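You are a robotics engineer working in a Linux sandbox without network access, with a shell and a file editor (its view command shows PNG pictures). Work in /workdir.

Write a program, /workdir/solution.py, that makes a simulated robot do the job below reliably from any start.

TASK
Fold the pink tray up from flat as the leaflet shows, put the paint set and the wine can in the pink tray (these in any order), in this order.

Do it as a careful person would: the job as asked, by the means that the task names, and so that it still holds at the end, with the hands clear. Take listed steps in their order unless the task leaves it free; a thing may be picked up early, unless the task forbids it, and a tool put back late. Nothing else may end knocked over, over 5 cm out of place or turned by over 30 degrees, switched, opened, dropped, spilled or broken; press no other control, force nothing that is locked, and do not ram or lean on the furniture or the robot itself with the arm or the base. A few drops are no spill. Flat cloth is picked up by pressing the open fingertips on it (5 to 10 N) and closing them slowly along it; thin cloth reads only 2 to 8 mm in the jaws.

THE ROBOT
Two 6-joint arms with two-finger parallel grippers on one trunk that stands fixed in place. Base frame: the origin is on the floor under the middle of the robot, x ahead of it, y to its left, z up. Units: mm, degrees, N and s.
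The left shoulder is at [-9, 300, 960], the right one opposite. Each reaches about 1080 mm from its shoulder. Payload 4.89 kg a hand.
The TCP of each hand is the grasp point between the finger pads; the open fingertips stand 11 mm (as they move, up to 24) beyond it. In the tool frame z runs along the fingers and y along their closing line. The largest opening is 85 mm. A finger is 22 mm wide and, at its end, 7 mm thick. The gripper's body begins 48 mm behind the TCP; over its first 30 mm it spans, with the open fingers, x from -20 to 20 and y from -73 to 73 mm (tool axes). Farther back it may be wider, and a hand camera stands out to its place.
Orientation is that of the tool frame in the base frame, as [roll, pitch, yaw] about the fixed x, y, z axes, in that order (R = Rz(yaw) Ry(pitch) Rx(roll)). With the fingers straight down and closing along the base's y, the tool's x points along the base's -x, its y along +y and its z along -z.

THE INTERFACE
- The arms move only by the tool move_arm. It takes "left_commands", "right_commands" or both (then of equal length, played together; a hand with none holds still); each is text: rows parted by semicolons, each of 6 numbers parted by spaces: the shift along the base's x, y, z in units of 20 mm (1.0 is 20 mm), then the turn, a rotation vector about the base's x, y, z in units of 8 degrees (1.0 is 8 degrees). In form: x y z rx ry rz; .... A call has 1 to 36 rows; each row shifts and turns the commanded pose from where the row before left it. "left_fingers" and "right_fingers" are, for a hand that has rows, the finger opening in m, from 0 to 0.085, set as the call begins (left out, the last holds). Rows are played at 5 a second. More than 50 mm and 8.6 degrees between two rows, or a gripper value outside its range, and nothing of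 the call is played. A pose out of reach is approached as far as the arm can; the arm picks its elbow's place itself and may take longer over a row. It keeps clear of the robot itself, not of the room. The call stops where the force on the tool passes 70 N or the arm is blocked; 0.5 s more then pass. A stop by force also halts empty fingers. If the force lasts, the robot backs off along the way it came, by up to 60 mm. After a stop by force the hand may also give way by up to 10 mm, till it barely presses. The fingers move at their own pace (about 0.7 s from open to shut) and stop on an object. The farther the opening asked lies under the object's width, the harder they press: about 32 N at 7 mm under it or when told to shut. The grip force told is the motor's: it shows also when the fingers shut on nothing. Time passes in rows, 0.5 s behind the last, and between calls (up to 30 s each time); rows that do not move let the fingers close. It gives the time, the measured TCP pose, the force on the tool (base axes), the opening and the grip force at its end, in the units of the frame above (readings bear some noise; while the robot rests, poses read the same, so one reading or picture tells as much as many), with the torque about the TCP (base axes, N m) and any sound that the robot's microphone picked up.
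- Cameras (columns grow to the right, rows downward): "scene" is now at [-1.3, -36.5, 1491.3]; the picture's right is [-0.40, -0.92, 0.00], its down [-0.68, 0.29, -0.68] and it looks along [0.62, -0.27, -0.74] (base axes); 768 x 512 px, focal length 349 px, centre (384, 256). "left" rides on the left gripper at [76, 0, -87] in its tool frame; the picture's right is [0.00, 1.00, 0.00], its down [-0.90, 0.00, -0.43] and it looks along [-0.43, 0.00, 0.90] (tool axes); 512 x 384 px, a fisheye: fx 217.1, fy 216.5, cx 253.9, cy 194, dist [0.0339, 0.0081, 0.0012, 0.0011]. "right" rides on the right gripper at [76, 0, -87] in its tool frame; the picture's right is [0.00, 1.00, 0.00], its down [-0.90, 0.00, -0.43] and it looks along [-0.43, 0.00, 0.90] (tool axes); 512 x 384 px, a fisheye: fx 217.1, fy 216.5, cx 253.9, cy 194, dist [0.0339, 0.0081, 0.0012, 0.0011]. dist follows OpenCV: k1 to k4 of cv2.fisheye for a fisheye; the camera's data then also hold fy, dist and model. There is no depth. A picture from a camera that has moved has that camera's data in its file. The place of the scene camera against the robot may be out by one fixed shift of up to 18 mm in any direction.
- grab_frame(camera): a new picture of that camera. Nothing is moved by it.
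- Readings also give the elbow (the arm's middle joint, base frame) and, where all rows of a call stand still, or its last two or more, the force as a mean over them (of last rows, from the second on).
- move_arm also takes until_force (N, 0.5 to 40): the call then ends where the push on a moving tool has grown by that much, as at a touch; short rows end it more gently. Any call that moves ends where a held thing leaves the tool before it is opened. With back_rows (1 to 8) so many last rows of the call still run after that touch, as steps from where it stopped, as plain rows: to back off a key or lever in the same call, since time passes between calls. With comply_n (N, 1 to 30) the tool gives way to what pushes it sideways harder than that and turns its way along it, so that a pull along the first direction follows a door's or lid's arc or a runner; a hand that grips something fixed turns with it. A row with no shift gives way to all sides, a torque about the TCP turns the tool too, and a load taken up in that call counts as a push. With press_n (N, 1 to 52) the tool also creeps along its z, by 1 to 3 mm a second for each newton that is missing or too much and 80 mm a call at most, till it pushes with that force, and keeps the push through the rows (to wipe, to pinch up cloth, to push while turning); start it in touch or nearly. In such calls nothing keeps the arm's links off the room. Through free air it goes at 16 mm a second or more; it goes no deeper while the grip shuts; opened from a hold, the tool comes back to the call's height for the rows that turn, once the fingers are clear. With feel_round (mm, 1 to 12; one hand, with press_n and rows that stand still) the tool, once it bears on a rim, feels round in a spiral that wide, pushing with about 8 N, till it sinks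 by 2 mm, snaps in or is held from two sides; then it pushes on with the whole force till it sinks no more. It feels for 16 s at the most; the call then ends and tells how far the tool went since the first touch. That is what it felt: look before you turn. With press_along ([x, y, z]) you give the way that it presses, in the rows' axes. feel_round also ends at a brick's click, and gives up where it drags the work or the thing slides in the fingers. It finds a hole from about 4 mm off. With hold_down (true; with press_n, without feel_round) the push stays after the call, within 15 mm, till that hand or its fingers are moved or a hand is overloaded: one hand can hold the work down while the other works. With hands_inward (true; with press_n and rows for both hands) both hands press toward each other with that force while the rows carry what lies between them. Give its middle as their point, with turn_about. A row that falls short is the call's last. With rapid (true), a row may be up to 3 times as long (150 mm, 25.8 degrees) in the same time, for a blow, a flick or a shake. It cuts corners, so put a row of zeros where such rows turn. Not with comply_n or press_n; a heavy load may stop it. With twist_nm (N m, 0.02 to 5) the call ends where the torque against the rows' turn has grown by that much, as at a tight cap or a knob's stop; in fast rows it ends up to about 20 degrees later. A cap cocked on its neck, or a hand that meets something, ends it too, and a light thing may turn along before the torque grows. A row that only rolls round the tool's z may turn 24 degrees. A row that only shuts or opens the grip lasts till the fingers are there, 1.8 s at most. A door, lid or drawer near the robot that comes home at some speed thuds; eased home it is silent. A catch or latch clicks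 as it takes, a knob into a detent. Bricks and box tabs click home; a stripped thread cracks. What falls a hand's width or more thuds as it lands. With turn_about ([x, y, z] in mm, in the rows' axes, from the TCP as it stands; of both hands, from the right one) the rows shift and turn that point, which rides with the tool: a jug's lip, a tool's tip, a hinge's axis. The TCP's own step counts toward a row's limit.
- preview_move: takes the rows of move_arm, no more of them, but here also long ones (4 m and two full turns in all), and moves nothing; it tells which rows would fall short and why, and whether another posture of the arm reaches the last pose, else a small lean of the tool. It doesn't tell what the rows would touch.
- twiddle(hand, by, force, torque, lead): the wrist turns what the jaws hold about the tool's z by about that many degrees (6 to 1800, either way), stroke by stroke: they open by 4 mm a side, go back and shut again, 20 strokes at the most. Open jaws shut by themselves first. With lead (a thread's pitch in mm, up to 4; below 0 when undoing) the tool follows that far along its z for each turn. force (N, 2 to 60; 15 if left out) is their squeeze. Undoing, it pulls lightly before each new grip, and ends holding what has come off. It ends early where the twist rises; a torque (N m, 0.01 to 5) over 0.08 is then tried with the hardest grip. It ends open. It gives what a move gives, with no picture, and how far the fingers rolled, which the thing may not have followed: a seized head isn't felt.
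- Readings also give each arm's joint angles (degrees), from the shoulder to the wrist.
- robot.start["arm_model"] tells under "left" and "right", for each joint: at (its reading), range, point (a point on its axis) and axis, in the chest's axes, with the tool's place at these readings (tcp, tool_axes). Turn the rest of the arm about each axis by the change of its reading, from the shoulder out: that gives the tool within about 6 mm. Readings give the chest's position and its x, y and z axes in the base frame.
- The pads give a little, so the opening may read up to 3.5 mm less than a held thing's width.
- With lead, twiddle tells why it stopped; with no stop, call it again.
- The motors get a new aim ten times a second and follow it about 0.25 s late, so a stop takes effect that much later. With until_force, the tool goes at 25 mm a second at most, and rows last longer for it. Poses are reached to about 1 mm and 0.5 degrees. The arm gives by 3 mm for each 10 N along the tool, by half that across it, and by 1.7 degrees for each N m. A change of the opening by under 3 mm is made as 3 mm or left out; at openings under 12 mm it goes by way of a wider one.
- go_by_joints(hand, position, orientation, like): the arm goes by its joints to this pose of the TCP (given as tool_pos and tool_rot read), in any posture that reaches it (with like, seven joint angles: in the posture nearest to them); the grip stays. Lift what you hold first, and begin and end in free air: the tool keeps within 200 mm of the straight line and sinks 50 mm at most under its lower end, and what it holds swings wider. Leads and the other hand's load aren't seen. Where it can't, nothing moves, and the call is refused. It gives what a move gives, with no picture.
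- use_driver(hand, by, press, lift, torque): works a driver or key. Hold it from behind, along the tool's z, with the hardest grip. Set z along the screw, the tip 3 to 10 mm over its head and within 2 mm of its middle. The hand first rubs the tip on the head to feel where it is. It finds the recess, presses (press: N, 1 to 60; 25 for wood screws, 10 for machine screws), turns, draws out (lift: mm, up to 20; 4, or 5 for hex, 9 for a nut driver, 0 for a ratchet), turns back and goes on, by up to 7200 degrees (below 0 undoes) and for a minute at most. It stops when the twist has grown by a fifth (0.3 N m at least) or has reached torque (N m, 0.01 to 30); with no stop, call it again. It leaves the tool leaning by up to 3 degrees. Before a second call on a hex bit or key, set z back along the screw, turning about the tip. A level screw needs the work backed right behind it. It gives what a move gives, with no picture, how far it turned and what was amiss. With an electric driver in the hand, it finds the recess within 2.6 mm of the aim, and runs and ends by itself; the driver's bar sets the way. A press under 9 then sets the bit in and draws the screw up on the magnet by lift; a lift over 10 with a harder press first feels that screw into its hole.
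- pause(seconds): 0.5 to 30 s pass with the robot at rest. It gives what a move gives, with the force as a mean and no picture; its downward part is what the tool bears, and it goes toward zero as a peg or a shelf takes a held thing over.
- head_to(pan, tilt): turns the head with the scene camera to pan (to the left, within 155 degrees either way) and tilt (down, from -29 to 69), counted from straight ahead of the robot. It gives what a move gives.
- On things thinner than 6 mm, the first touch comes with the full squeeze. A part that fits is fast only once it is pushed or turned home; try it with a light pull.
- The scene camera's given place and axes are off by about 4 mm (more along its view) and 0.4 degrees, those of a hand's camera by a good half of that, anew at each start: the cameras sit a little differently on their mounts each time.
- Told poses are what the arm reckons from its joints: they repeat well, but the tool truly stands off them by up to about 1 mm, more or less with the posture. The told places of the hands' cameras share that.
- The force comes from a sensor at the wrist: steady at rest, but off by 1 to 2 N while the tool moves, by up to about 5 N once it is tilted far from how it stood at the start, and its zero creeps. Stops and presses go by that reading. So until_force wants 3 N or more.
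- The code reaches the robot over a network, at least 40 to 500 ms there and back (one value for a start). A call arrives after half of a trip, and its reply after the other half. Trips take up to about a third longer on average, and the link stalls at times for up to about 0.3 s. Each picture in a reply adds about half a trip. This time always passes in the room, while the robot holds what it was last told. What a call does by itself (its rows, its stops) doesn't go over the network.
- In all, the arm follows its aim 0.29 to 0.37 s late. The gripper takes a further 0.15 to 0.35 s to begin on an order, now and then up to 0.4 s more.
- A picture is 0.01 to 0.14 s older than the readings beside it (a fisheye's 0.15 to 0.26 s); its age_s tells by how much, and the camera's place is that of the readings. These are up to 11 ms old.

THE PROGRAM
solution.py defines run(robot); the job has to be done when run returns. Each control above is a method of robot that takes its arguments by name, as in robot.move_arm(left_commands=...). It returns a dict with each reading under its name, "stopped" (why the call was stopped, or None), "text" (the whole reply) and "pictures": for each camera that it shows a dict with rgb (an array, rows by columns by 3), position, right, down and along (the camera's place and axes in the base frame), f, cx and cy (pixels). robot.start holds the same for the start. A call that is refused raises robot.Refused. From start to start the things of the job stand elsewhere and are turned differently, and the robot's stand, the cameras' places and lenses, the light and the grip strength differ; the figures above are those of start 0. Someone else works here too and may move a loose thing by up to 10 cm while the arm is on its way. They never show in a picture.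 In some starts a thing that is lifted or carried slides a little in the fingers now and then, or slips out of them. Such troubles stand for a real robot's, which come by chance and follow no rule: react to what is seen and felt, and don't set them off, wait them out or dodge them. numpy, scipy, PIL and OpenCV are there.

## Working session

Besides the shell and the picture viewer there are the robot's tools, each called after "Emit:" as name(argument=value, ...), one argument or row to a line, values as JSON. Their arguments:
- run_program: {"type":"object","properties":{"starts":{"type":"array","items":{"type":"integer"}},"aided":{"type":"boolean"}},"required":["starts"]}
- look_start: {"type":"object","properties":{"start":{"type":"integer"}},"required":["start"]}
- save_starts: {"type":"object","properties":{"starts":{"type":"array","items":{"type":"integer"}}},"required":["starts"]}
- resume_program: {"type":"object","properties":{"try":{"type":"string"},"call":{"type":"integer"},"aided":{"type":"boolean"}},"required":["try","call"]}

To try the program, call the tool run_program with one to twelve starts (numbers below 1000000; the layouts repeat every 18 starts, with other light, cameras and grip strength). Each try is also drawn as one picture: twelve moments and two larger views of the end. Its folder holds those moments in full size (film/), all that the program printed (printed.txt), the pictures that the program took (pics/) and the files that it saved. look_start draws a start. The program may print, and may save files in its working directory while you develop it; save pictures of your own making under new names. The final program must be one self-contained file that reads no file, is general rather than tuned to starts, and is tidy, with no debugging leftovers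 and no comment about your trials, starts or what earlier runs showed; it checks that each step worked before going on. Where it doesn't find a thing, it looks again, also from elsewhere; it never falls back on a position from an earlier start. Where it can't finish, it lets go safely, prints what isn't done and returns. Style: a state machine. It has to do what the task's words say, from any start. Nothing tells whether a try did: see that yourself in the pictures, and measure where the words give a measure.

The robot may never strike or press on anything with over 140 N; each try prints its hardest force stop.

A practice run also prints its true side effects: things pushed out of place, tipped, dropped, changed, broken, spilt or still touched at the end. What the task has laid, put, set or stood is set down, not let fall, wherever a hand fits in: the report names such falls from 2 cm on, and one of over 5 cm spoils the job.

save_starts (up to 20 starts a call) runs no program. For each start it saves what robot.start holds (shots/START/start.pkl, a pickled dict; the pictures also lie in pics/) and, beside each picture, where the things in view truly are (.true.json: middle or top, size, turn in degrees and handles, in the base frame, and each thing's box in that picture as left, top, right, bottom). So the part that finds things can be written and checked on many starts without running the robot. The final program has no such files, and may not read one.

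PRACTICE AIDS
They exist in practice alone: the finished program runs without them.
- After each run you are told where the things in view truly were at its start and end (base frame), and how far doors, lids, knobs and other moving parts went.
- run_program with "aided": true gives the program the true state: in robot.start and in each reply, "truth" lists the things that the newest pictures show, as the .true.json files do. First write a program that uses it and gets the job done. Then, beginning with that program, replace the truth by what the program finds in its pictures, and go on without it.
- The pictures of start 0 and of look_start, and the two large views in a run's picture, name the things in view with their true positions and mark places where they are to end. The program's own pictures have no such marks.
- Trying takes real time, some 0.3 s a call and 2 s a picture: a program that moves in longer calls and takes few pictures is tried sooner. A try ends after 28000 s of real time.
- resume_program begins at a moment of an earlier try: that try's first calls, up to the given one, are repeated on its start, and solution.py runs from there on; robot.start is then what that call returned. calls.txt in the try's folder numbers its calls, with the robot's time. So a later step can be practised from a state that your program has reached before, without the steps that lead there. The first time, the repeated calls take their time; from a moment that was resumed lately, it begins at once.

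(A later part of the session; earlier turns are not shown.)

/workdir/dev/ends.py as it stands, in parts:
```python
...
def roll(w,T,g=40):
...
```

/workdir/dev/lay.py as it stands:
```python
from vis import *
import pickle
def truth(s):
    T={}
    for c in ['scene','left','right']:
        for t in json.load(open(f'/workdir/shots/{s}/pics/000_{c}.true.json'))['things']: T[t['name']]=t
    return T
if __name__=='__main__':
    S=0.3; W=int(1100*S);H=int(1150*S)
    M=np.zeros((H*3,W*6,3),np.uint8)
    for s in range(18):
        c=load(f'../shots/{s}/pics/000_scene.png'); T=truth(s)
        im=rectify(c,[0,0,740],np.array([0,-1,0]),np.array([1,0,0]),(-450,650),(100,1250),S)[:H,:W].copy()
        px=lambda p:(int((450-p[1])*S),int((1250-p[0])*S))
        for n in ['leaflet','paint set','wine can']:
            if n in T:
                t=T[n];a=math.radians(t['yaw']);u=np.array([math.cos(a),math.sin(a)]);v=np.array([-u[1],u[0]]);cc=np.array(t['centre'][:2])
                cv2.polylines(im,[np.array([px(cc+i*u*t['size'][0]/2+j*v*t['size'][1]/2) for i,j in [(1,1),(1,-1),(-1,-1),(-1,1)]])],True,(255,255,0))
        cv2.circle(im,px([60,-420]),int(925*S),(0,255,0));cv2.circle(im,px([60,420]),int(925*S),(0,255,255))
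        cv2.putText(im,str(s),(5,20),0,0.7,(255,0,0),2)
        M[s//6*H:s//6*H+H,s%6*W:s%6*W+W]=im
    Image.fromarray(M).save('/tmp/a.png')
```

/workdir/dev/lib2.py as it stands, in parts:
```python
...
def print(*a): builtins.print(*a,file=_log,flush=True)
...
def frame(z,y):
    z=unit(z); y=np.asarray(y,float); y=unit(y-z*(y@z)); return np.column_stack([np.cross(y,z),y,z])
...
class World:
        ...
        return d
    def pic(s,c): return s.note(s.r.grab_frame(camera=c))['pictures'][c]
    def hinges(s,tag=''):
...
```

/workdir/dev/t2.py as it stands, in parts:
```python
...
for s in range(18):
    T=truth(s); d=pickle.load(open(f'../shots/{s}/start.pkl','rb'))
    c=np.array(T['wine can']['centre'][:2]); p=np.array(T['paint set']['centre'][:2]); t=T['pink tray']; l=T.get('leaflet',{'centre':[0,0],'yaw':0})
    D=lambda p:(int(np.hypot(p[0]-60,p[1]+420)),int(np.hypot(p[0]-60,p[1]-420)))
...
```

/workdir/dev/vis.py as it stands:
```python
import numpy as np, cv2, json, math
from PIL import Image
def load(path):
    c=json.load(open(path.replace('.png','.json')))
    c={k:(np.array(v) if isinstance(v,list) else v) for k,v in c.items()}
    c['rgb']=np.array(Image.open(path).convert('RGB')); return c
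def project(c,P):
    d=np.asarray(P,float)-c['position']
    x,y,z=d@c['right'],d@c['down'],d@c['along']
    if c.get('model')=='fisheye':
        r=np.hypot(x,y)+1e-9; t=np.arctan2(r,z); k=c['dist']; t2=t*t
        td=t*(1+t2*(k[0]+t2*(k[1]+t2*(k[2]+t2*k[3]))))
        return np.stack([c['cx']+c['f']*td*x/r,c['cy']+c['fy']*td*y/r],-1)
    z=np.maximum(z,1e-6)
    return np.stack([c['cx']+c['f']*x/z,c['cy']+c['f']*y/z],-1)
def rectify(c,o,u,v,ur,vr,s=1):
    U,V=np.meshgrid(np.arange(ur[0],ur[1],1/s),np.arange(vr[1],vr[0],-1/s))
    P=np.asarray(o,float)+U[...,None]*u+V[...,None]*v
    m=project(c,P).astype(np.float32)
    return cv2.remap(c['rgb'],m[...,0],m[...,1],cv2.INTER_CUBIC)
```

```bash
mkdir -p /workdir/src; cd /workdir/src; cat > a_head.py <<'EOF'
"""Fold the pink tray from its flat blank, then put the paint set and the wine can in it.

The blank is slid to the table's edge, where a finger can get under its flaps. The left hand
holds the base down while the right hand folds: both long walls, the four ears, and then each
end wall over its ears until the tabs click. Units are mm, degrees, N and s, in the base frame.
"""
import itertools
import math

import cv2
import numpy as np
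from scipy.optimize import least_squares
from scipy.spatial.transform import Rotation

X, Y, Z = np.eye(3)
SIDES = (-1, 1)


class Trouble(Exception):
    """A step did not go as it should."""


# ---------------------------------------------------------------------------------- geometry

def sin(degrees):
    return math.sin(math.radians(degrees))


def cos(degrees):
    return math.cos(math.radians(degrees))


def norm(vector):
    return float(np.linalg.norm(vector))


def unit(vector):
    return np.asarray(vector, float) / norm(vector)


def level(degrees):
    """The level direction with this bearing."""
    return np.array([cos(degrees), sin(degrees), 0.0])


def bearing(vector):
    return math.degrees(math.atan2(vector[1], vector[0]))


def wrap(angle, period=360):
    return (angle + period / 2) % period - period / 2


def left_of(vector):
    return np.array([-vector[1], vector[0], 0.0])


def turned(rotation_vector):
    return Rotation.from_rotvec(rotation_vector, degrees=True).as_matrix()


def turn_between(first, second):
    """The rotation vector that takes the first orientation to the second."""
    return Rotation.from_matrix(second @ first.T).as_rotvec(degrees=True)


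def along_outline(corners, step):
    """Points along a closed outline, at most a step apart."""
    corners = np.asarray(corners, float)
    parts = [np.linspace(a, b, math.ceil(norm(b - a) / step), endpoint=False)
             for a, b in zip(corners, np.roll(corners, -1, 0))]
    return np.vstack(parts)


EOF
cat > b_view.py <<'EOF'
# ---------------------------------------------------------------------------------- pictures

class View:
    """A picture with its camera. The mount is a correction of the camera's told place."""

    def __init__(self, picture, mount=None):
        self.data = picture
        self.rgb = np.asarray(picture["rgb"], np.float32)
        self.mount = np.zeros(6) if mount is None else mount
        self.told_place = np.asarray(picture["position"], float)
        self.told_axes = np.column_stack([picture[key] for key in ("right", "down", "along")])
        self.fisheye = picture.get("model") == "fisheye"
        smooth = cv2.GaussianBlur(self.rgb, (0, 0), 0.7)
        red, green, blue = np.moveaxis(smooth + 10, 2, 0)
        self.dark = smooth.max(2) < 70
        magenta = np.log(red * blue / green ** 2)
        magenta -= np.percentile(magenta[~self.dark], 35) if (~self.dark).any() else 0
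        burnt = np.clip((green - 215) / 35, 0, 1) * np.clip((red - 252) / 8, 0, 1)
        self.pink = np.clip((magenta + 0.25 * burnt - 0.08) / 0.14, 0, 1) * ~self.dark
        self.pink = self.pink.astype(np.float32)
        self.vote = (2 * self.pink - 1) * ~self.dark

    @property
    def place(self):
        return self.told_place + self.told_axes @ self.mount[:3]

    def project(self, points):
        """The pixels at which points of the base frame are seen."""
        seen = (points - self.place) @ (self.told_axes @ turned(self.mount[3:]))
        across, depth = seen[..., :2], seen[..., 2:]
        if self.fisheye:
            radius = np.linalg.norm(across, axis=-1, keepdims=True) + 1e-9
            angle = np.arctan2(radius, depth)
            across = across / radius * angle * np.polyval([*self.data["dist"][::-1], 1], angle ** 2)
        else:
            across = across / np.maximum(depth, 1.0)
        focal = [self.data["f"], self.data.get("fy", self.data["f"])]
        return np.clip(across * focal + [self.data["cx"], self.data["cy"]], -4000, 4000)

    def at(self, image, points):
        """What an image of this view shows at a grid of points; zero outside the picture."""
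        return sample(image, self.project(points))

    def silhouette(self, outlines, scale=1):
        """The mask of the pixels that these outlines cover."""
        mask = np.zeros([scale * n for n in self.dark.shape], np.uint8)
        pixels = (self.project(np.vstack(outlines)) + 0.5) * scale - 0.5
        for part in np.split(pixels, np.cumsum([len(o) for o in outlines])[:-1]):
            cv2.fillPoly(mask, [np.round(part * 8).astype(np.int32)], 1, shift=3)
        return mask


def sample(image, pixels):
    pixels = np.asarray(pixels, np.float32)
    return cv2.remap(np.asarray(image, np.float32), pixels[..., 0], pixels[..., 1], cv2.INTER_LINEAR)


class Grid:
    """A square of points in a level plane; columns run along x and rows along y."""

    def __init__(self, middle, half, step):
        self.step = step
        count = int(half / step)
        self.corner = np.asarray(middle, float) - count * step * (X + Y)
        ticks = np.arange(2 * count + 1) * step
        self.points = self.corner + ticks[None, :, None] * X + ticks[:, None, None] * Y

    def cells(self, points):
        return (np.asarray(points) - self.corner)[..., :2] / self.step


EOF
cat > c_tray.py <<'EOF'
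# ---------------------------------------------------------------------------------- the tray

BASE_U, BASE_V = 110.7, 71.0      # the base's half length and half width, to its creases
WALL_U, WALL_HEIGHT = 108.3, 52.3
OUTER, STRIP, INNER = 52.2, 4.8, 51.3    # the three panels of an end wall
MID_CARD = 0.75
BLANK_RADIUS = 230.0

X_AT, Y_AT, Z_AT, YAW = range(4)
PLACE = [X_AT, Y_AT, YAW]
WALL = {-1: 4, 1: 5}
EAR = {(-1, -1): 6, (-1, 1): 7, (1, -1): 8, (1, 1): 9}
END = {-1: [10, 11, 12], 1: [13, 14, 15]}


def rectangle(length, half_width):
    return [(0, -half_width), (length, -half_width), (length, half_width), (0, half_width)]


EAR_SHAPE = [(0, 2), (67.7, 2), (67.7, 34), (43.7, 49), (0, 50.7)]
END_SHAPES = [rectangle(OUTER, 71.5), rectangle(STRIP, 69),
              [(0, -69), (INNER, -67), (INNER, 67), (0, 69)]]
SIDE_SHAPES = [rectangle(WALL_HEIGHT, WALL_U), EAR_SHAPE, EAR_SHAPE, *END_SHAPES]
PANEL_SHAPES = [rectangle(2 * BASE_U, BASE_V)] + 2 * SIDE_SHAPES
COARSE_PANELS = [along_outline(shape, 30) for shape in PANEL_SHAPES]
FINE_PANELS = [along_outline(shape, 6) for shape in PANEL_SHAPES]


class Tray:
    """The card as hinged panels: where its base lies and how far each crease is folded.

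    Its axis u runs along the base, v across it; the state is indexed by the tables above.
    """

    def __init__(self, state):
        self.state = np.array(state, float)
        self.middle = self.state[:3]
        self.u = level(self.state[YAW])
        self.v = left_of(self.u)

    @classmethod
    def flat(cls, middle, yaw):
        return cls([*middle, yaw] + [0] * 12)

    def changed(self, indices, values):
        state = self.state.copy()
        state[indices] = values
        return Tray(state)

    def moved(self, middle, turn=0.0):
        return self.changed(PLACE, [*middle[:2], self.state[YAW] + turn])

    def direction(self, u, v, z):
        return u * self.u + v * self.v + z * Z

    def point(self, u, v, z):
        return self.middle + self.direction(u, v, z)

    def outlines(self, shapes=COARSE_PANELS):
        """The outlines of all panels, in the base frame."""
        frames = [(self.point(-BASE_U, 0, MID_CARD), self.u, self.v)]
        for side in SIDES:
            angle = self.state[WALL[side]]
            hinge = self.point(0, side * BASE_V, MID_CARD)
            up = self.direction(0, side * cos(angle), sin(angle))
            inward = self.direction(0, -side * sin(angle), cos(angle))
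            frames.append((hinge, up, self.u))
            for end in SIDES:
                ear = self.state[EAR[end, side]]
                frames.append((hinge + end * WALL_U * self.u,
                               end * cos(ear) * self.u + sin(ear) * inward, up))
            hinge = self.point(side * BASE_U, 0, MID_CARD)
            for angle, length in zip(np.cumsum(self.state[END[side]]), (OUTER, STRIP, INNER)):
                onward = self.direction(side * cos(angle), 0, sin(angle))
                frames.append((hinge, onward, self.v))
                hinge = hinge + length * onward
        return [origin + shape @ [a, b] for shape, (origin, a, b) in zip(shapes, frames)]

    def overlap(self, view):
        """How many more pink pixels than others the model covers."""
        return float(view.vote[view.silhouette(self.outlines()) > 0].sum())


def search_tray(view, guess, reach, turns):
    """The best place for the guessed shape within a reach, and its score (1 is a full match)."""
    step, half = 5, 270
    area, patch = Grid(guess.middle, reach + half, step), Grid(guess.middle, half, step)
    votes = view.at(view.vote, area.points)
    pixels = view.project(patch.points)
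    best = (-1.0, guess)
    for turn in turns:
        tray = guess.moved(guess.middle, turn)
        inside = np.zeros(pixels.shape[:2], np.uint8)
        for outline in tray.outlines():
            fall = (view.place[2] - tray.middle[2]) / (view.place[2] - outline[:, 2:])
            shadow = view.place + (outline - view.place) * fall
            cv2.fillPoly(inside, [np.round(patch.cells(shadow)).astype(np.int32)], 1)
        around = cv2.dilate(inside, np.ones((9, 9), np.uint8)) - inside
        template = np.float32(inside / inside.sum() - around / around.sum()) / 2
        _, score, _, (column, row) = cv2.minMaxLoc(cv2.matchTemplate(votes, template, cv2.TM_CCORR))
        if score > best[0]:
            best = (score, tray.moved(area.points[row + half // step, column + half // step]))
    return best


def scan_creases(view, tray, creases):
    """Try each of these creases over its whole range, in case it is far from the guess."""
    for crease in creases:
        margin = 0.004 * view.silhouette(tray.outlines()).sum()
        options = [tray.changed(crease, angle) for angle in range(-48, 105, 8)]
        scores = [option.overlap(view) for option in options]
        if max(scores) > tray.overlap(view) + margin:
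            tray = options[int(np.argmax(scores))]
    return tray


def match_edges(view, tray, reach):
    """Pair the points of the model's silhouette with the nearest border of the pink.

    Gives the points' numbers, the border's pixels, its normals and the count of points in view.
    """
    outlines = tray.outlines(FINE_PANELS)
    pixels = [view.project(outline) for outline in outlines]
    tangents = np.vstack([np.roll(p, -1, 0) - np.roll(p, 1, 0) for p in pixels])
    pixels = np.vstack(pixels)
    normals = tangents[:, ::-1] * [1, -1] / (np.linalg.norm(tangents, axis=1, keepdims=True) + 1e-9)

    def profile(image, offsets, scale=1):
        spots = pixels[:, None] + np.asarray(offsets)[:, None] * normals[:, None]
        return sample(image, (spots + 0.5) * scale - 0.5)

    mask = view.silhouette(outlines, 3)
    sides = profile(mask, [-1.2, 1.2], 3)
    normals *= np.where(sides[:, :1] > sides[:, 1:], 1, -1)
    rim = (profile(mask, [-1.2], 3)[:, 0] > 0.9) & (profile(mask, [1.2, 4], 3).max(1) < 0.1)
    rim &= profile(~view.dark, [-4, 0, 4]).min(1) > 0.9

    offsets = np.arange(-reach, reach + 0.1, 0.5)
    inside = sum(profile(view.pink, offsets - d) for d in (0.5, 1.5, 2.5)) / 3
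    outside = sum(profile(view.pink, offsets + d) for d in (0.5, 1.5, 2.5)) / 3
    drop = (inside - outside) * (profile(~view.dark, offsets + 3) > 0.9)
    peak = (drop - 0.3 * np.abs(offsets) / reach).argmax(1)
    weights = np.maximum(drop, 0) ** 4 * (np.abs(offsets - offsets[peak, None]) <= 2)
    shift = (weights * offsets).sum(1) / (weights.sum(1) + 1e-9)
    found = np.flatnonzero(rim & (drop[np.arange(len(peak)), peak] > 0.4))
    return found, (pixels + shift[:, None] * normals)[found], normals[found], int(rim.sum())


def fit_tray(views, guess, free, mount=None):
    """Fit the free parts of the tray's state to the views, and a mount that they share if given.

    Gives the tray and the share of its visible silhouette that lies on a pink border.
    """
    count = len(free)
    slack = [30.0 if index < YAW else 15.0 for index in free] + [0.5]
    prior = np.r_[guess.state[free], 0.0]
    values = prior.copy()
    if mount is not None:
        slack += [2.5] * 3 + [0.25] * 3
        prior, values = np.r_[prior, np.zeros(6)], np.r_[values, mount]

    def apply(values):
        if mount is not None:
            mount[:] = values[count + 1:]
        return guess.changed(free, values[:count])

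    def misses(values):
        points = np.vstack(apply(values).outlines(FINE_PANELS))
        return np.concatenate([((view.project(points[found]) - border) * normals).sum(1) + values[count]
                               for view, (found, border, normals, _) in zip(views, matches)])

    def residuals(values):
        return np.r_[misses(values), 2 * (values - prior) / slack]

    for reach in (14, 8, 4, 3):
        matches = [match_edges(view, apply(values), reach) for view in views]
        if sum(len(match[0]) for match in matches) < 30:
            return guess, 0.0
        values = least_squares(residuals, values, loss="soft_l1", f_scale=reach / 5,
                               x_scale=slack, max_nfev=8).x
    good = (np.abs(misses(values)) < 1.5).sum()
    return apply(values), good / sum(match[3] for match in matches)


def find_blank(view):
    """The flat blank anywhere before the robot, on a table of any usual height, or None."""
    score, tray = max((search_tray(view, Tray.flat([700, -100, height], 0), 500, range(-90, 90, 6))
                       for height in range(620, 901, 70)), key=lambda found: found[0])
    if score < 0.45:
        return None
    tray, match = fit_tray([view], tray, PLACE + [Z_AT])
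    tray, match = fit_tray([view], tray, PLACE + [Z_AT])
    return tray if match > 0.6 else None


EOF
cd ../dev; cat > t5.py <<'EOF'
import sys,os,pickle,time,json
exec(''.join(open('/workdir/src/'+f).read() for f in ['a_head.py','b_view.py','c_tray.py']))
from lay import truth
np.set_printoptions(suppress=True,precision=1,linewidth=200)
for s in sorted(int(x) for x in os.listdir('../shots')):
    d=pickle.load(open(f'../shots/{s}/start.pkl','rb')); t=truth(s)['pink tray']; t0=time.time()
    T=find_blank(View(d['pictures']['scene']))
    if T is None: print(s,'none'); continue
    err=lambda T:np.r_[T.middle-[*t['centre'][:2],740],wrap(T.state[YAW]-t['yaw'],180)]
    o=[]
    for c in ['left','right']:
        v=View(d['pictures'][c]); sc,G=search_tray(v,T.changed(Z_AT,740),100,range(-12,13,4)); G,m=fit_tray([v],G,PLACE); o+=[round(sc,2),err(G)[[0,1,3]],round(m,2)]
    print(s,err(T),*o,round(time.time()-t0,1))
EOF
python t5.py
```

```text
0 [ 7.8 -1.  12.3  0.7] 0.89 [-1.4  1.5  0.5] 0.98 0.87 [-0.6 -3.6  0.4] 0.98 1.8
1 [-6.1  3.9 30.8  0.2] 0.76 [ 0.3 -4.5 -0.3] 0.99 0.85 [-1.7 -4.6 -0.4] 0.99 2.3
2 [-0.6  1.3 18.9  0.3] 0.84 [ 2.9  4.2 -0.2] 0.99 0.85 [-2.5 -2.8 -0.5] 0.98 1.9
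3 [ 0.4  3.2  4.4 -0.2] 0.83 [ 1.7 -6.5 -0.6] 0.98 0.8 [-1.8 -2.5 -0.2] 0.98 2.4
4 [-10.9   3.9  18.    0.7] 0.87 [ 0.3 -3.4  0.6] 0.98 0.79 [-2.1  0.7 -0. ] 0.99 2.0
5 [-1.7  1.8  7.5  0.7] 0.84 [-1.4 -2.4  0.5] 0.99 0.95 [-3.3  5.7  0.6] 1.0 1.9
6 [ 7.5 -0.3 13.9 -0.1] 0.79 [-0.2 -2.8  0.3] 0.99 0.74 [-1.6 -2.9  0.3] 0.99 1.9
7 [-2.8 -5.2 21.4 -0. ] 0.78 [-0.9 -5.4  0.1] 0.99 0.92 [-2.5 -1.4  0.1] 0.98 2.1
8 [-8.1 -2.3 18.4 -0.7] 0.84 [-3.1 -1.  -0.3] 0.97 0.77 [-2.4 -1.9 -0.6] 0.99 1.9
9 [-7.1  3.1 10.4  0.9] 0.72 [ 2.3 -5.7  0.6] 0.98 0.65 [-3.6 -2.8  0.3] 0.98 2.2
10 [-6.3  5.5 28.   0.5] 0.81 [-1.9 -4.7  0.1] 0.98 0.78 [-3.   1.6  0.3] 1.0 1.9
11 [-1.6  2.3 20.9  0.3] 0.87 [-2.2  1.5  0.6] 0.98 0.8 [-6.9 -0.7  0.3] 0.98 1.7
12 [ -1.  -10.4  16.8   0. ] 0.81 [ 1.1 -3.2  0.2] 0.98 0.74 [-0.6 -3.8 -0. ] 0.99 1.8
13 [ 6.8 -0.1  3.1  0.2] 0.9 [-1.8  1.3  0.5] 0.97 0.84 [ 1.3 -7.5  0.3] 0.98 1.7
14 [-6.1 -3.8 23.9 -0.4] 0.86 [-2.7 -1.8 -0.2] 0.97 0.94 [3.9 2.  0.1] 0.99 1.6
15 [-4.7 -8.8 18.6  0.2] 0.83 [-1.9 -2.4  0.2] 1.0 0.82 [-1.8  2.2 -0.2] 0.99 1.7
16 [-1.2 -3.2 13.9 -1. ] 0.69 [-2.2  3.3 -0.3] 0.95 0.77 [-1.8 -2.3 -0.7] 0.98 2.0
17 [ 6.8  1.4 14.1  0.5] 0.87 [ 0.4 -2.7  0.1] 0.97 0.86 [ 1.3 -3.8  0. ] 0.98 2.1
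18 [ 0.8 -5.8  9.6  0.5] 0.93 [-4.7 -1.1  0.2] 0.98 0.83 [-3.4 -3.9  0.3] 1.0 1.7
19 [-5.  -0.3 19.7 -0.8] 0.79 [-3.9 -3.3 -0.5] 0.99 0.86 [-0.2 -4.3 -0.5] 0.99 1.7
20 [-11.7  -2.7  18.2   0.1] 0.91 [ 0.6 -2.  -0.2] 0.99 0.87 [-0.2 -3.9 -0.5] 0.97 1.8
21 [ 2.9  8.2 12.3  0.1] 0.86 [-1.2 -3.6 -0.4] 0.97 0.84 [-3.7 -5.7 -0.3] 0.98 1.7
22 [-10.2  -8.   19.9   0.6] 0.95 [-2.6  1.7  0.2] 0.98 0.84 [-1.7 -0.9  0.3] 0.99 1.8
23 [-8.5  0.7  8.1  0.6] 0.91 [0.1 0.8 0.3] 0.97 0.94 [2.6 1.  0.7] 0.99 1.7
24 [-10.5   3.4  14.7   0.6] 0.81 [-0.3 -5.   0.4] 0.97 0.67 [-0.6 -3.   0.3] 0.99 1.8
25 [-3.9  2.4 19.   0.8] 0.79 [-1.9 -3.8  0.1] 0.98 0.79 [-4.3 -0.3  0.3] 0.99 1.8
26 [-5.8  4.7 16.2 -0.2] 0.79 [ 3.2 -3.5 -0.4] 0.99 0.89 [-2.   1.7 -0.5] 0.98 1.6
27 [-8.2 -2.9  2.  -0. ] 0.87 [-0.9 -3.7  0.5] 0.97 0.88 [ 0.2 -2.1  0.4] 0.98 2.3
28 [-14.  -12.8  10.5  -0.1] 0.78 [ 0.5 -3.6  0.1] 0.99 0.86 [-0.1 -2.9 -0.1] 0.99 1.9
29 [-4.   4.7 15.9  0.4] 0.92 [-0.9  2.1  0.2] 0.98 0.8 [-0.5 -0.8  0.5] 0.99 1.8
30 [-7.6  7.8 15.5  0.4] 0.75 [-4.2 -2.   0.3] 0.99 0.76 [1.9 3.  0.6] 0.98 1.8
31 [-5.8 10.8 14.8  0.3] 0.91 [ 1.2 -1.5  0.6] 0.98 0.82 [-1.4  3.7  0.3] 0.99 1.9
32 [-3.  -6.1 14.2 -0.4] 0.82 [-2.  -4.4 -0.2] 0.99 0.89 [-0.4 -3.5 -0.3] 0.98 1.8
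33 [-0.1  0.9 11.5  0.1] 0.72 [-2.5 -2.   0.1] 1.0 0.83 [ 1.  -3.8  0.1] 0.97 2.0
34 [-0.6  3.9 29.7 -0.4] 0.85 [-1.4  2.4 -0.4] 0.98 0.84 [-2.3 -3.3 -0.2] 0.98 1.8
35 [-2.1  3.9 10.1  0.6] 0.81 [-2.3 -0.6  0.1] 0.98 0.88 [-2.5 -3.6  0.1] 0.98 1.9
36 [-7.  -1.5  4.   0.8] 0.82 [-1.6  0.3  0.8] 0.98 0.86 [-0.3 -2.2  0.6] 0.99 2.0
37 [ 4.1 10.4  7.7 -0.2] 0.78 [-3.4 -0.7 -0.7] 0.99 0.89 [-1.4 -1.9 -0.6] 0.99 2.0
38 [-1.2 11.7 18.5 -0.1] 0.92 [-2.2 -4.5 -0.4] 0.99 0.87 [-2.5 -3.2 -0.7] 0.98 2.0
41 [-7.3 -5.   8.7  0.7] 0.82 [1.2 2.4 0.4] 0.98 0.84 [-0.7  0.1  0.7] 0.99 2.0
59 [-4.4  1.4  9.7  0.5] 0.83 [-3.1 -6.6  0.6] 0.99 0.88 [-0.3  0.2  0.4] 0.97 2.0
```

```bash
cd /workdir/dev; sed -i 's/return np.clip(across \* focal + \[self.data\["cx"\], self.data\["cy"\]\], -4000, 4000)/return np.clip(across * focal + [self.data["cx"], self.data["cy"]] - 0.5, -4000, 4000)/' ../src/b_view.py; cat > t6.py <<'EOF'
import sys,os,pickle,time,json
exec(''.join(open('/workdir/src/'+f).read() for f in ['a_head.py','b_view.py','c_tray.py']))
from vis import load
from PIL import Image
np.set_printoptions(suppress=True,precision=2,linewidth=200)
mount=np.zeros(6)
V=[View(load(f'../runs/027_start33/pics/{n}_right.png'),mount) for n in ['018','023','028']]
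T=Tray.flat([685,20,740],-19)
for v in V: print(fit_tray([v],T,PLACE)[0].state[:4])
T2,m=fit_tray(V,T,PLACE+[Z_AT],mount); print(T2.state[:4],m,mount)
T,m=fit_tray(V,T,PLACE,mount); print(T.state[:4],m,mount)
for v in V: print(fit_tray([v],T,PLACE)[0].state[:4])
ims=[]
for v in V[1:]:
    s=3; U,W=np.meshgrid(np.arange(-235,235,1/s),np.arange(-135,135,1/s))
    P=T.point(0,0,1)+U[...,None]*T.u+W[...,None]*T.v
    im=v.at(v.rgb,P).clip(0,255).astype(np.uint8).copy()
    for o in T.outlines(FINE_PANELS):
        q=np.c_[((o-T.middle)@T.u+235)*s,((o-T.middle)@T.v+135)*s]
        for p in q: cv2.circle(im,tuple(np.round(p).astype(int)),1,(0,0,0),-1)
    ims.append(im)
Image.fromarray(np.vstack(ims)).save('/tmp/a.png')
EOF
python t6.py
```

```text
[687.1   16.88 740.   -18.95]
[685.88  22.43 740.   -18.9 ]
[681.22  17.29 740.   -18.89]
[683.65  19.79 741.29 -18.9 ] 0.9021739130434783 [ 2.21 -0.58 -0.22  0.31  0.05 -0.01]
[683.67  19.78 740.   -18.9 ] 0.9023255813953488 [ 2.26 -1.13  0.68  0.3   0.04 -0.01]
[684.    19.56 740.   -18.97]
[683.47  19.86 740.   -18.86]
[683.64  19.86 740.   -18.86]
```

View /tmp/a.png

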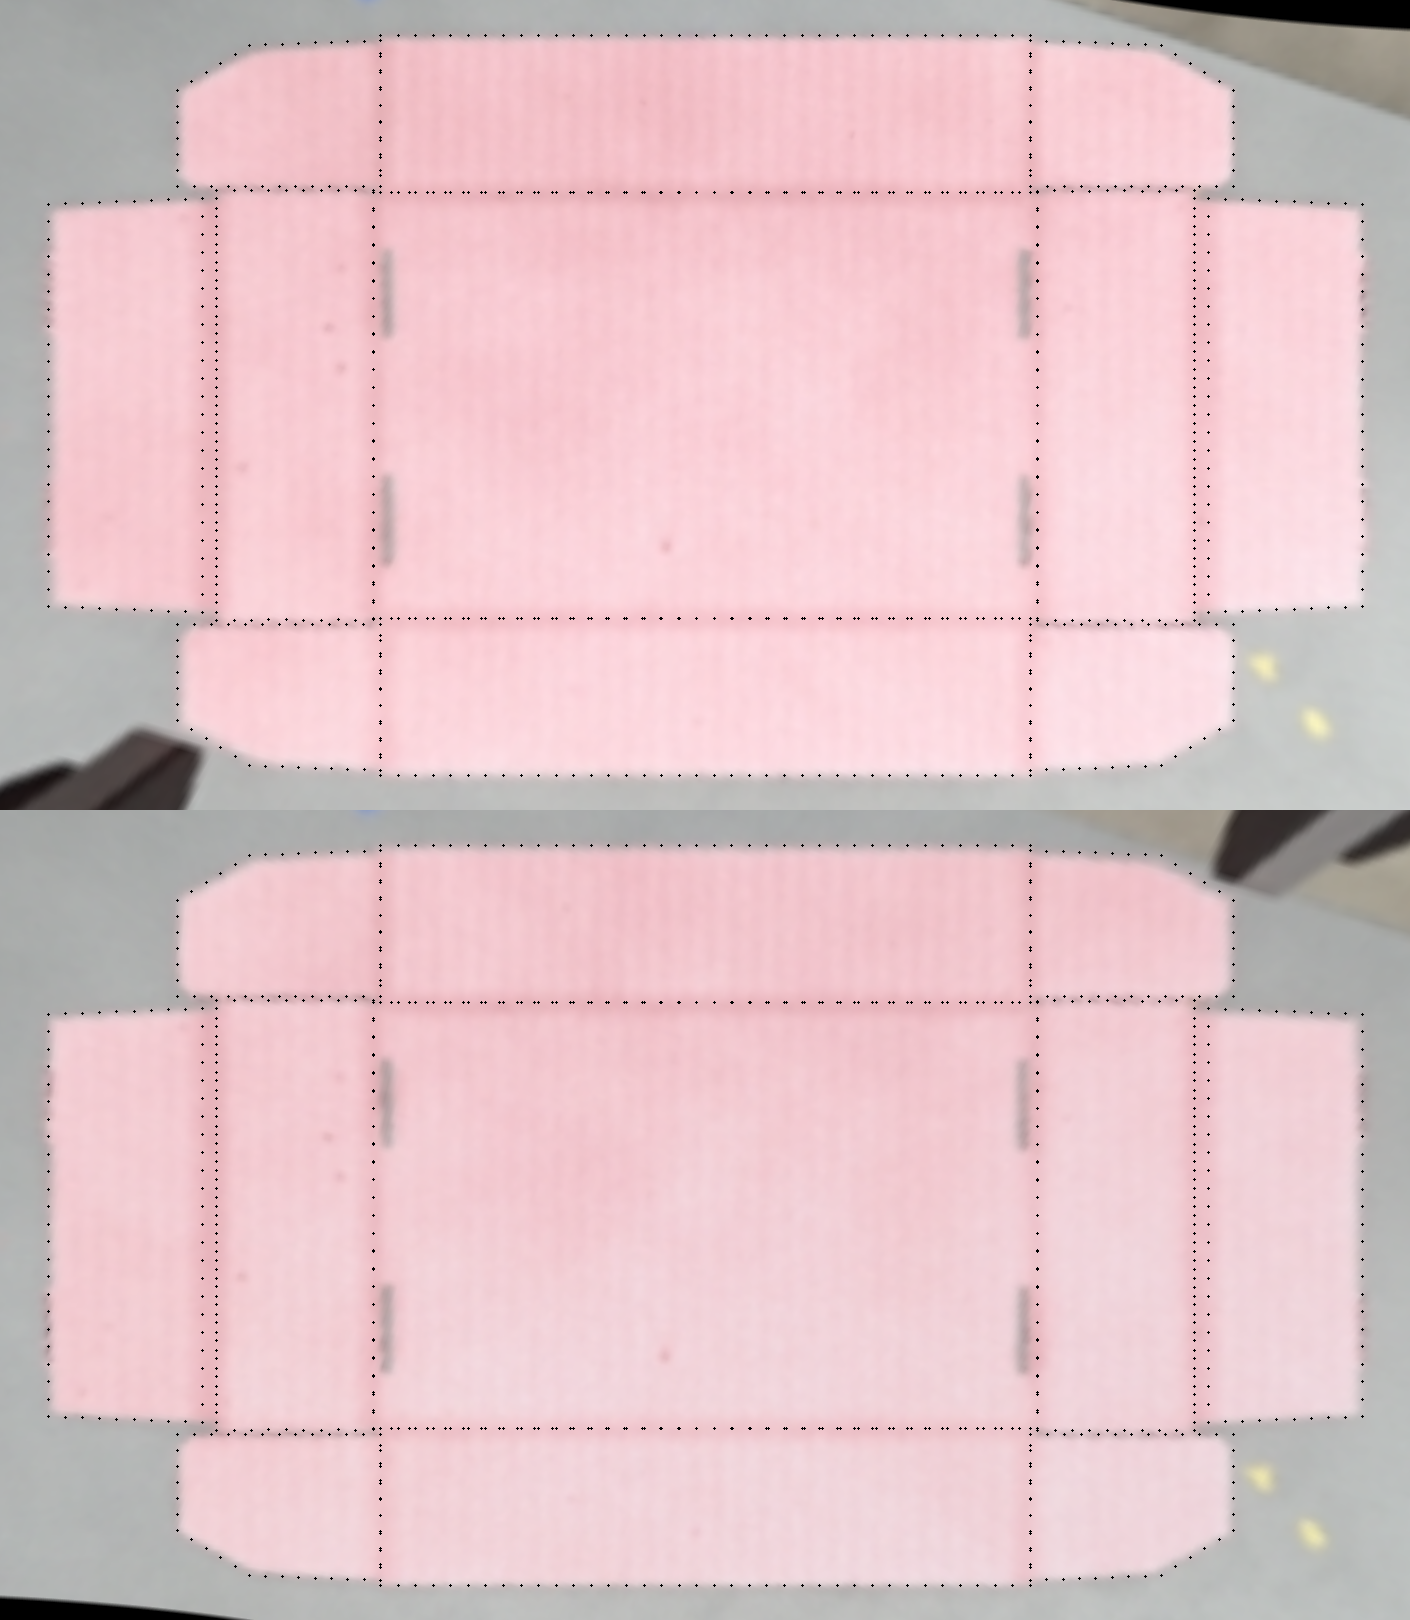

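```bash
cd /workdir/dev; cat > t7.py <<'EOF'
from vis import *
from lay import truth
M=Image.new('RGB',(1920,960))
for i,s in enumerate([0,1,2,5,6,7,9,13,14,16,23,33]):
    T=truth(s)
    for j,(n,cam) in enumerate([('paint set','scene'),('paint set','left'),('paint set','right'),('wine can','scene'),('wine can','left'),('wine can','right')]):
        c=load(f'../shots/{s}/pics/000_{cam}.png'); p=project(c,T[n]['centre']); r=24 if cam=='scene' else 40
        M.paste(Image.fromarray(c['rgb']).crop((int(p[0])-r,int(p[1])-r,int(p[0])+r,int(p[1])+r)).resize((160,160),Image.BICUBIC),(i*160,j*160))
M.save('/tmp/a.png'); print(T['paint set'],T['wine can'],T['leaflet'])
EOF
python t7.py
```

```text
{'name': 'paint set', 'centre': [326.0, 104.0, 758.0], 'size': [102.0, 35.0, 36.0], 'yaw': -114.0, 'tilt': 0, 'foot_top_z': [740.0, 776.0], 'box': [374, 13, 444, 77]} {'name': 'wine can', 'centre': [1004.0, -70.0, 787.0], 'size': [53.0, 53.0, 95.0], 'yaw': -94.0, 'tilt': 0, 'foot_top_z': [740.0, 835.0], 'box': [283, 302, 307, 336]} {'name': 'leaflet', 'centre': [568.0, 357.0, 873.0], 'size': [420.0, 193.0, 265.0], 'yaw': -10.0, 'tilt': 0, 'foot_top_z': [740.0, 1005.0], 'box': [391, 45, 502, 345]}
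```

View /tmp/a.png

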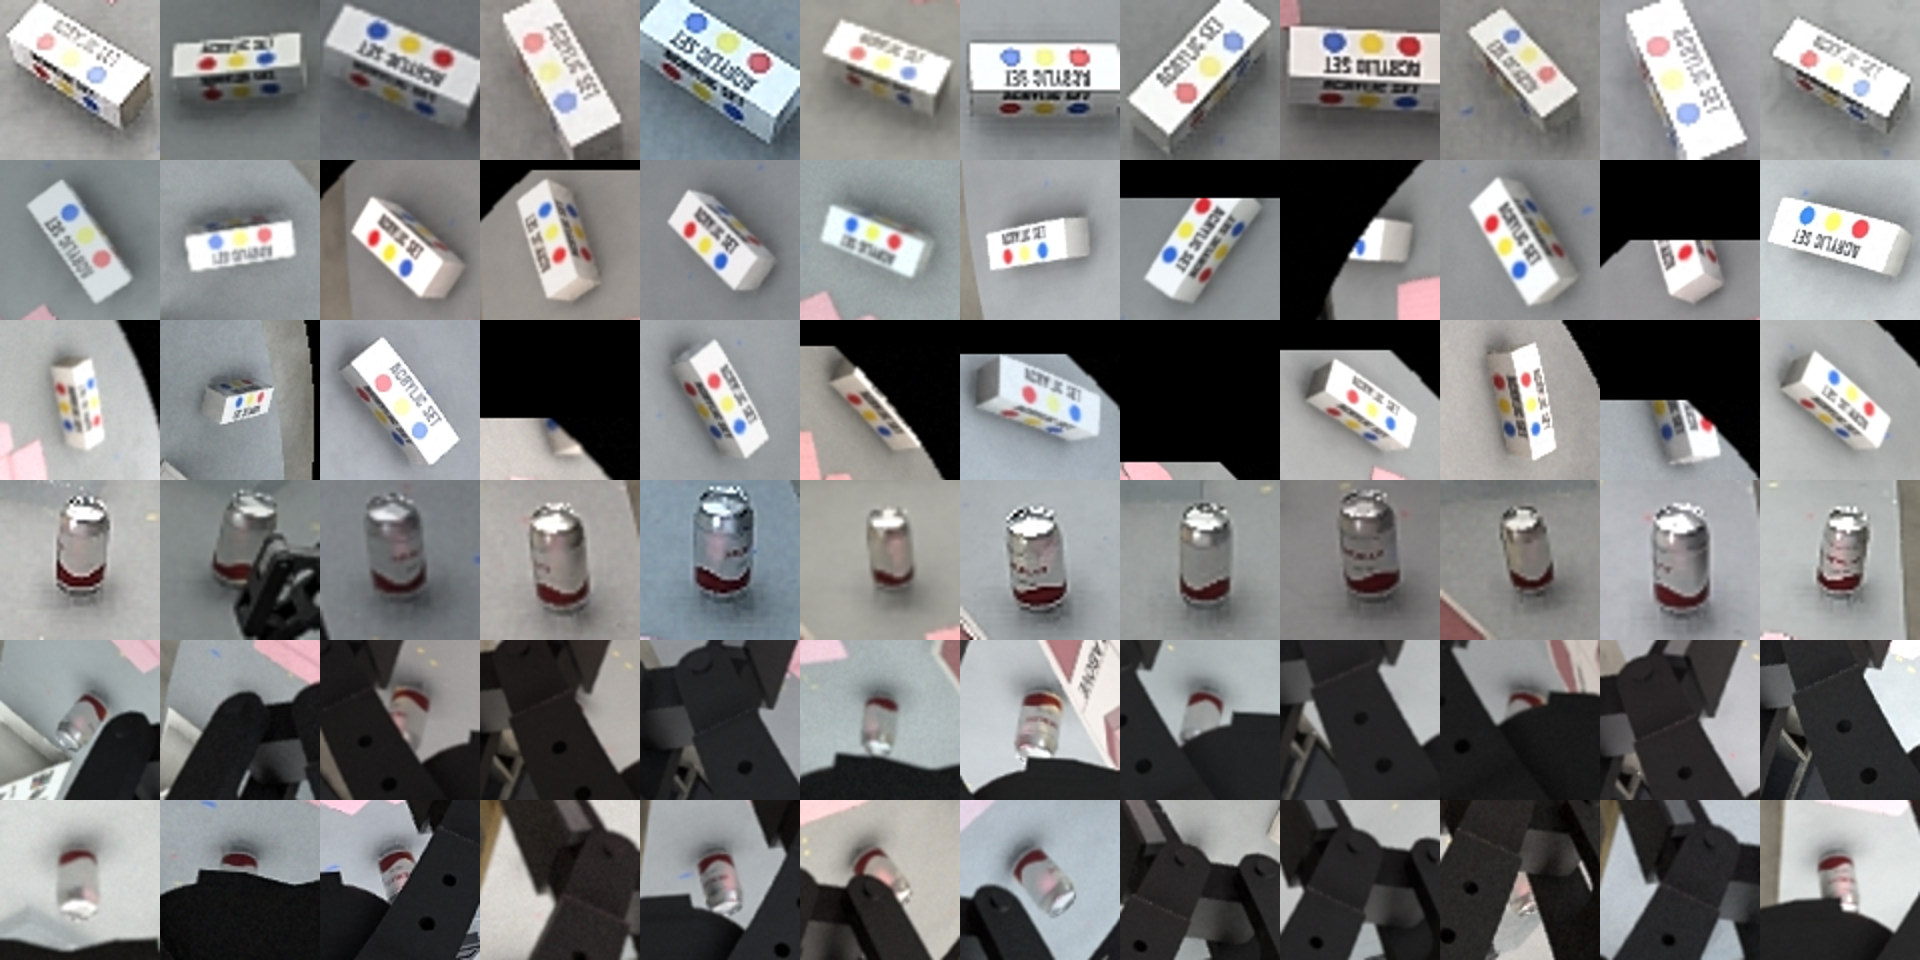

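```bash
cd /workdir/dev; cat > t8.py <<'EOF'
from vis import *
from lay import truth
M=Image.new('RGB',(1920,900))
for i,(s,cam) in enumerate([(0,'left'),(1,'left'),(33,'left'),(2,'right'),(6,'right'),(16,'left'),(9,'scene'),(14,'scene')]):
    T=truth(s)['paint set']; c=load(f'../shots/{s}/pics/000_{cam}.png'); a=math.radians(T['yaw']); u=np.array([math.cos(a),math.sin(a),0]); v=np.array([-u[1],u[0],0])
    M.paste(Image.fromarray(rectify(c,[*T['centre'][:2],776],u,v,(-60,60),(-30,30),4)),(i%4*480,i//4*240))
for i,n in enumerate(['023','028','018']):
    c=load(f'../runs/027_start33/pics/{n}_right.png'); p=np.array([1004,-70,740.]); d=p-c['position']; d[2]=0; d/=np.linalg.norm(d)
    M.paste(Image.fromarray(rectify(c,p-26.5*d,np.array([d[1],-d[0],0]),np.array([0,0,1.]),(-50,50),(-15,90),4)),(i*400,480))
M.save('/tmp/a.png')
EOF
python t8.py
```

```text
(no output)
```

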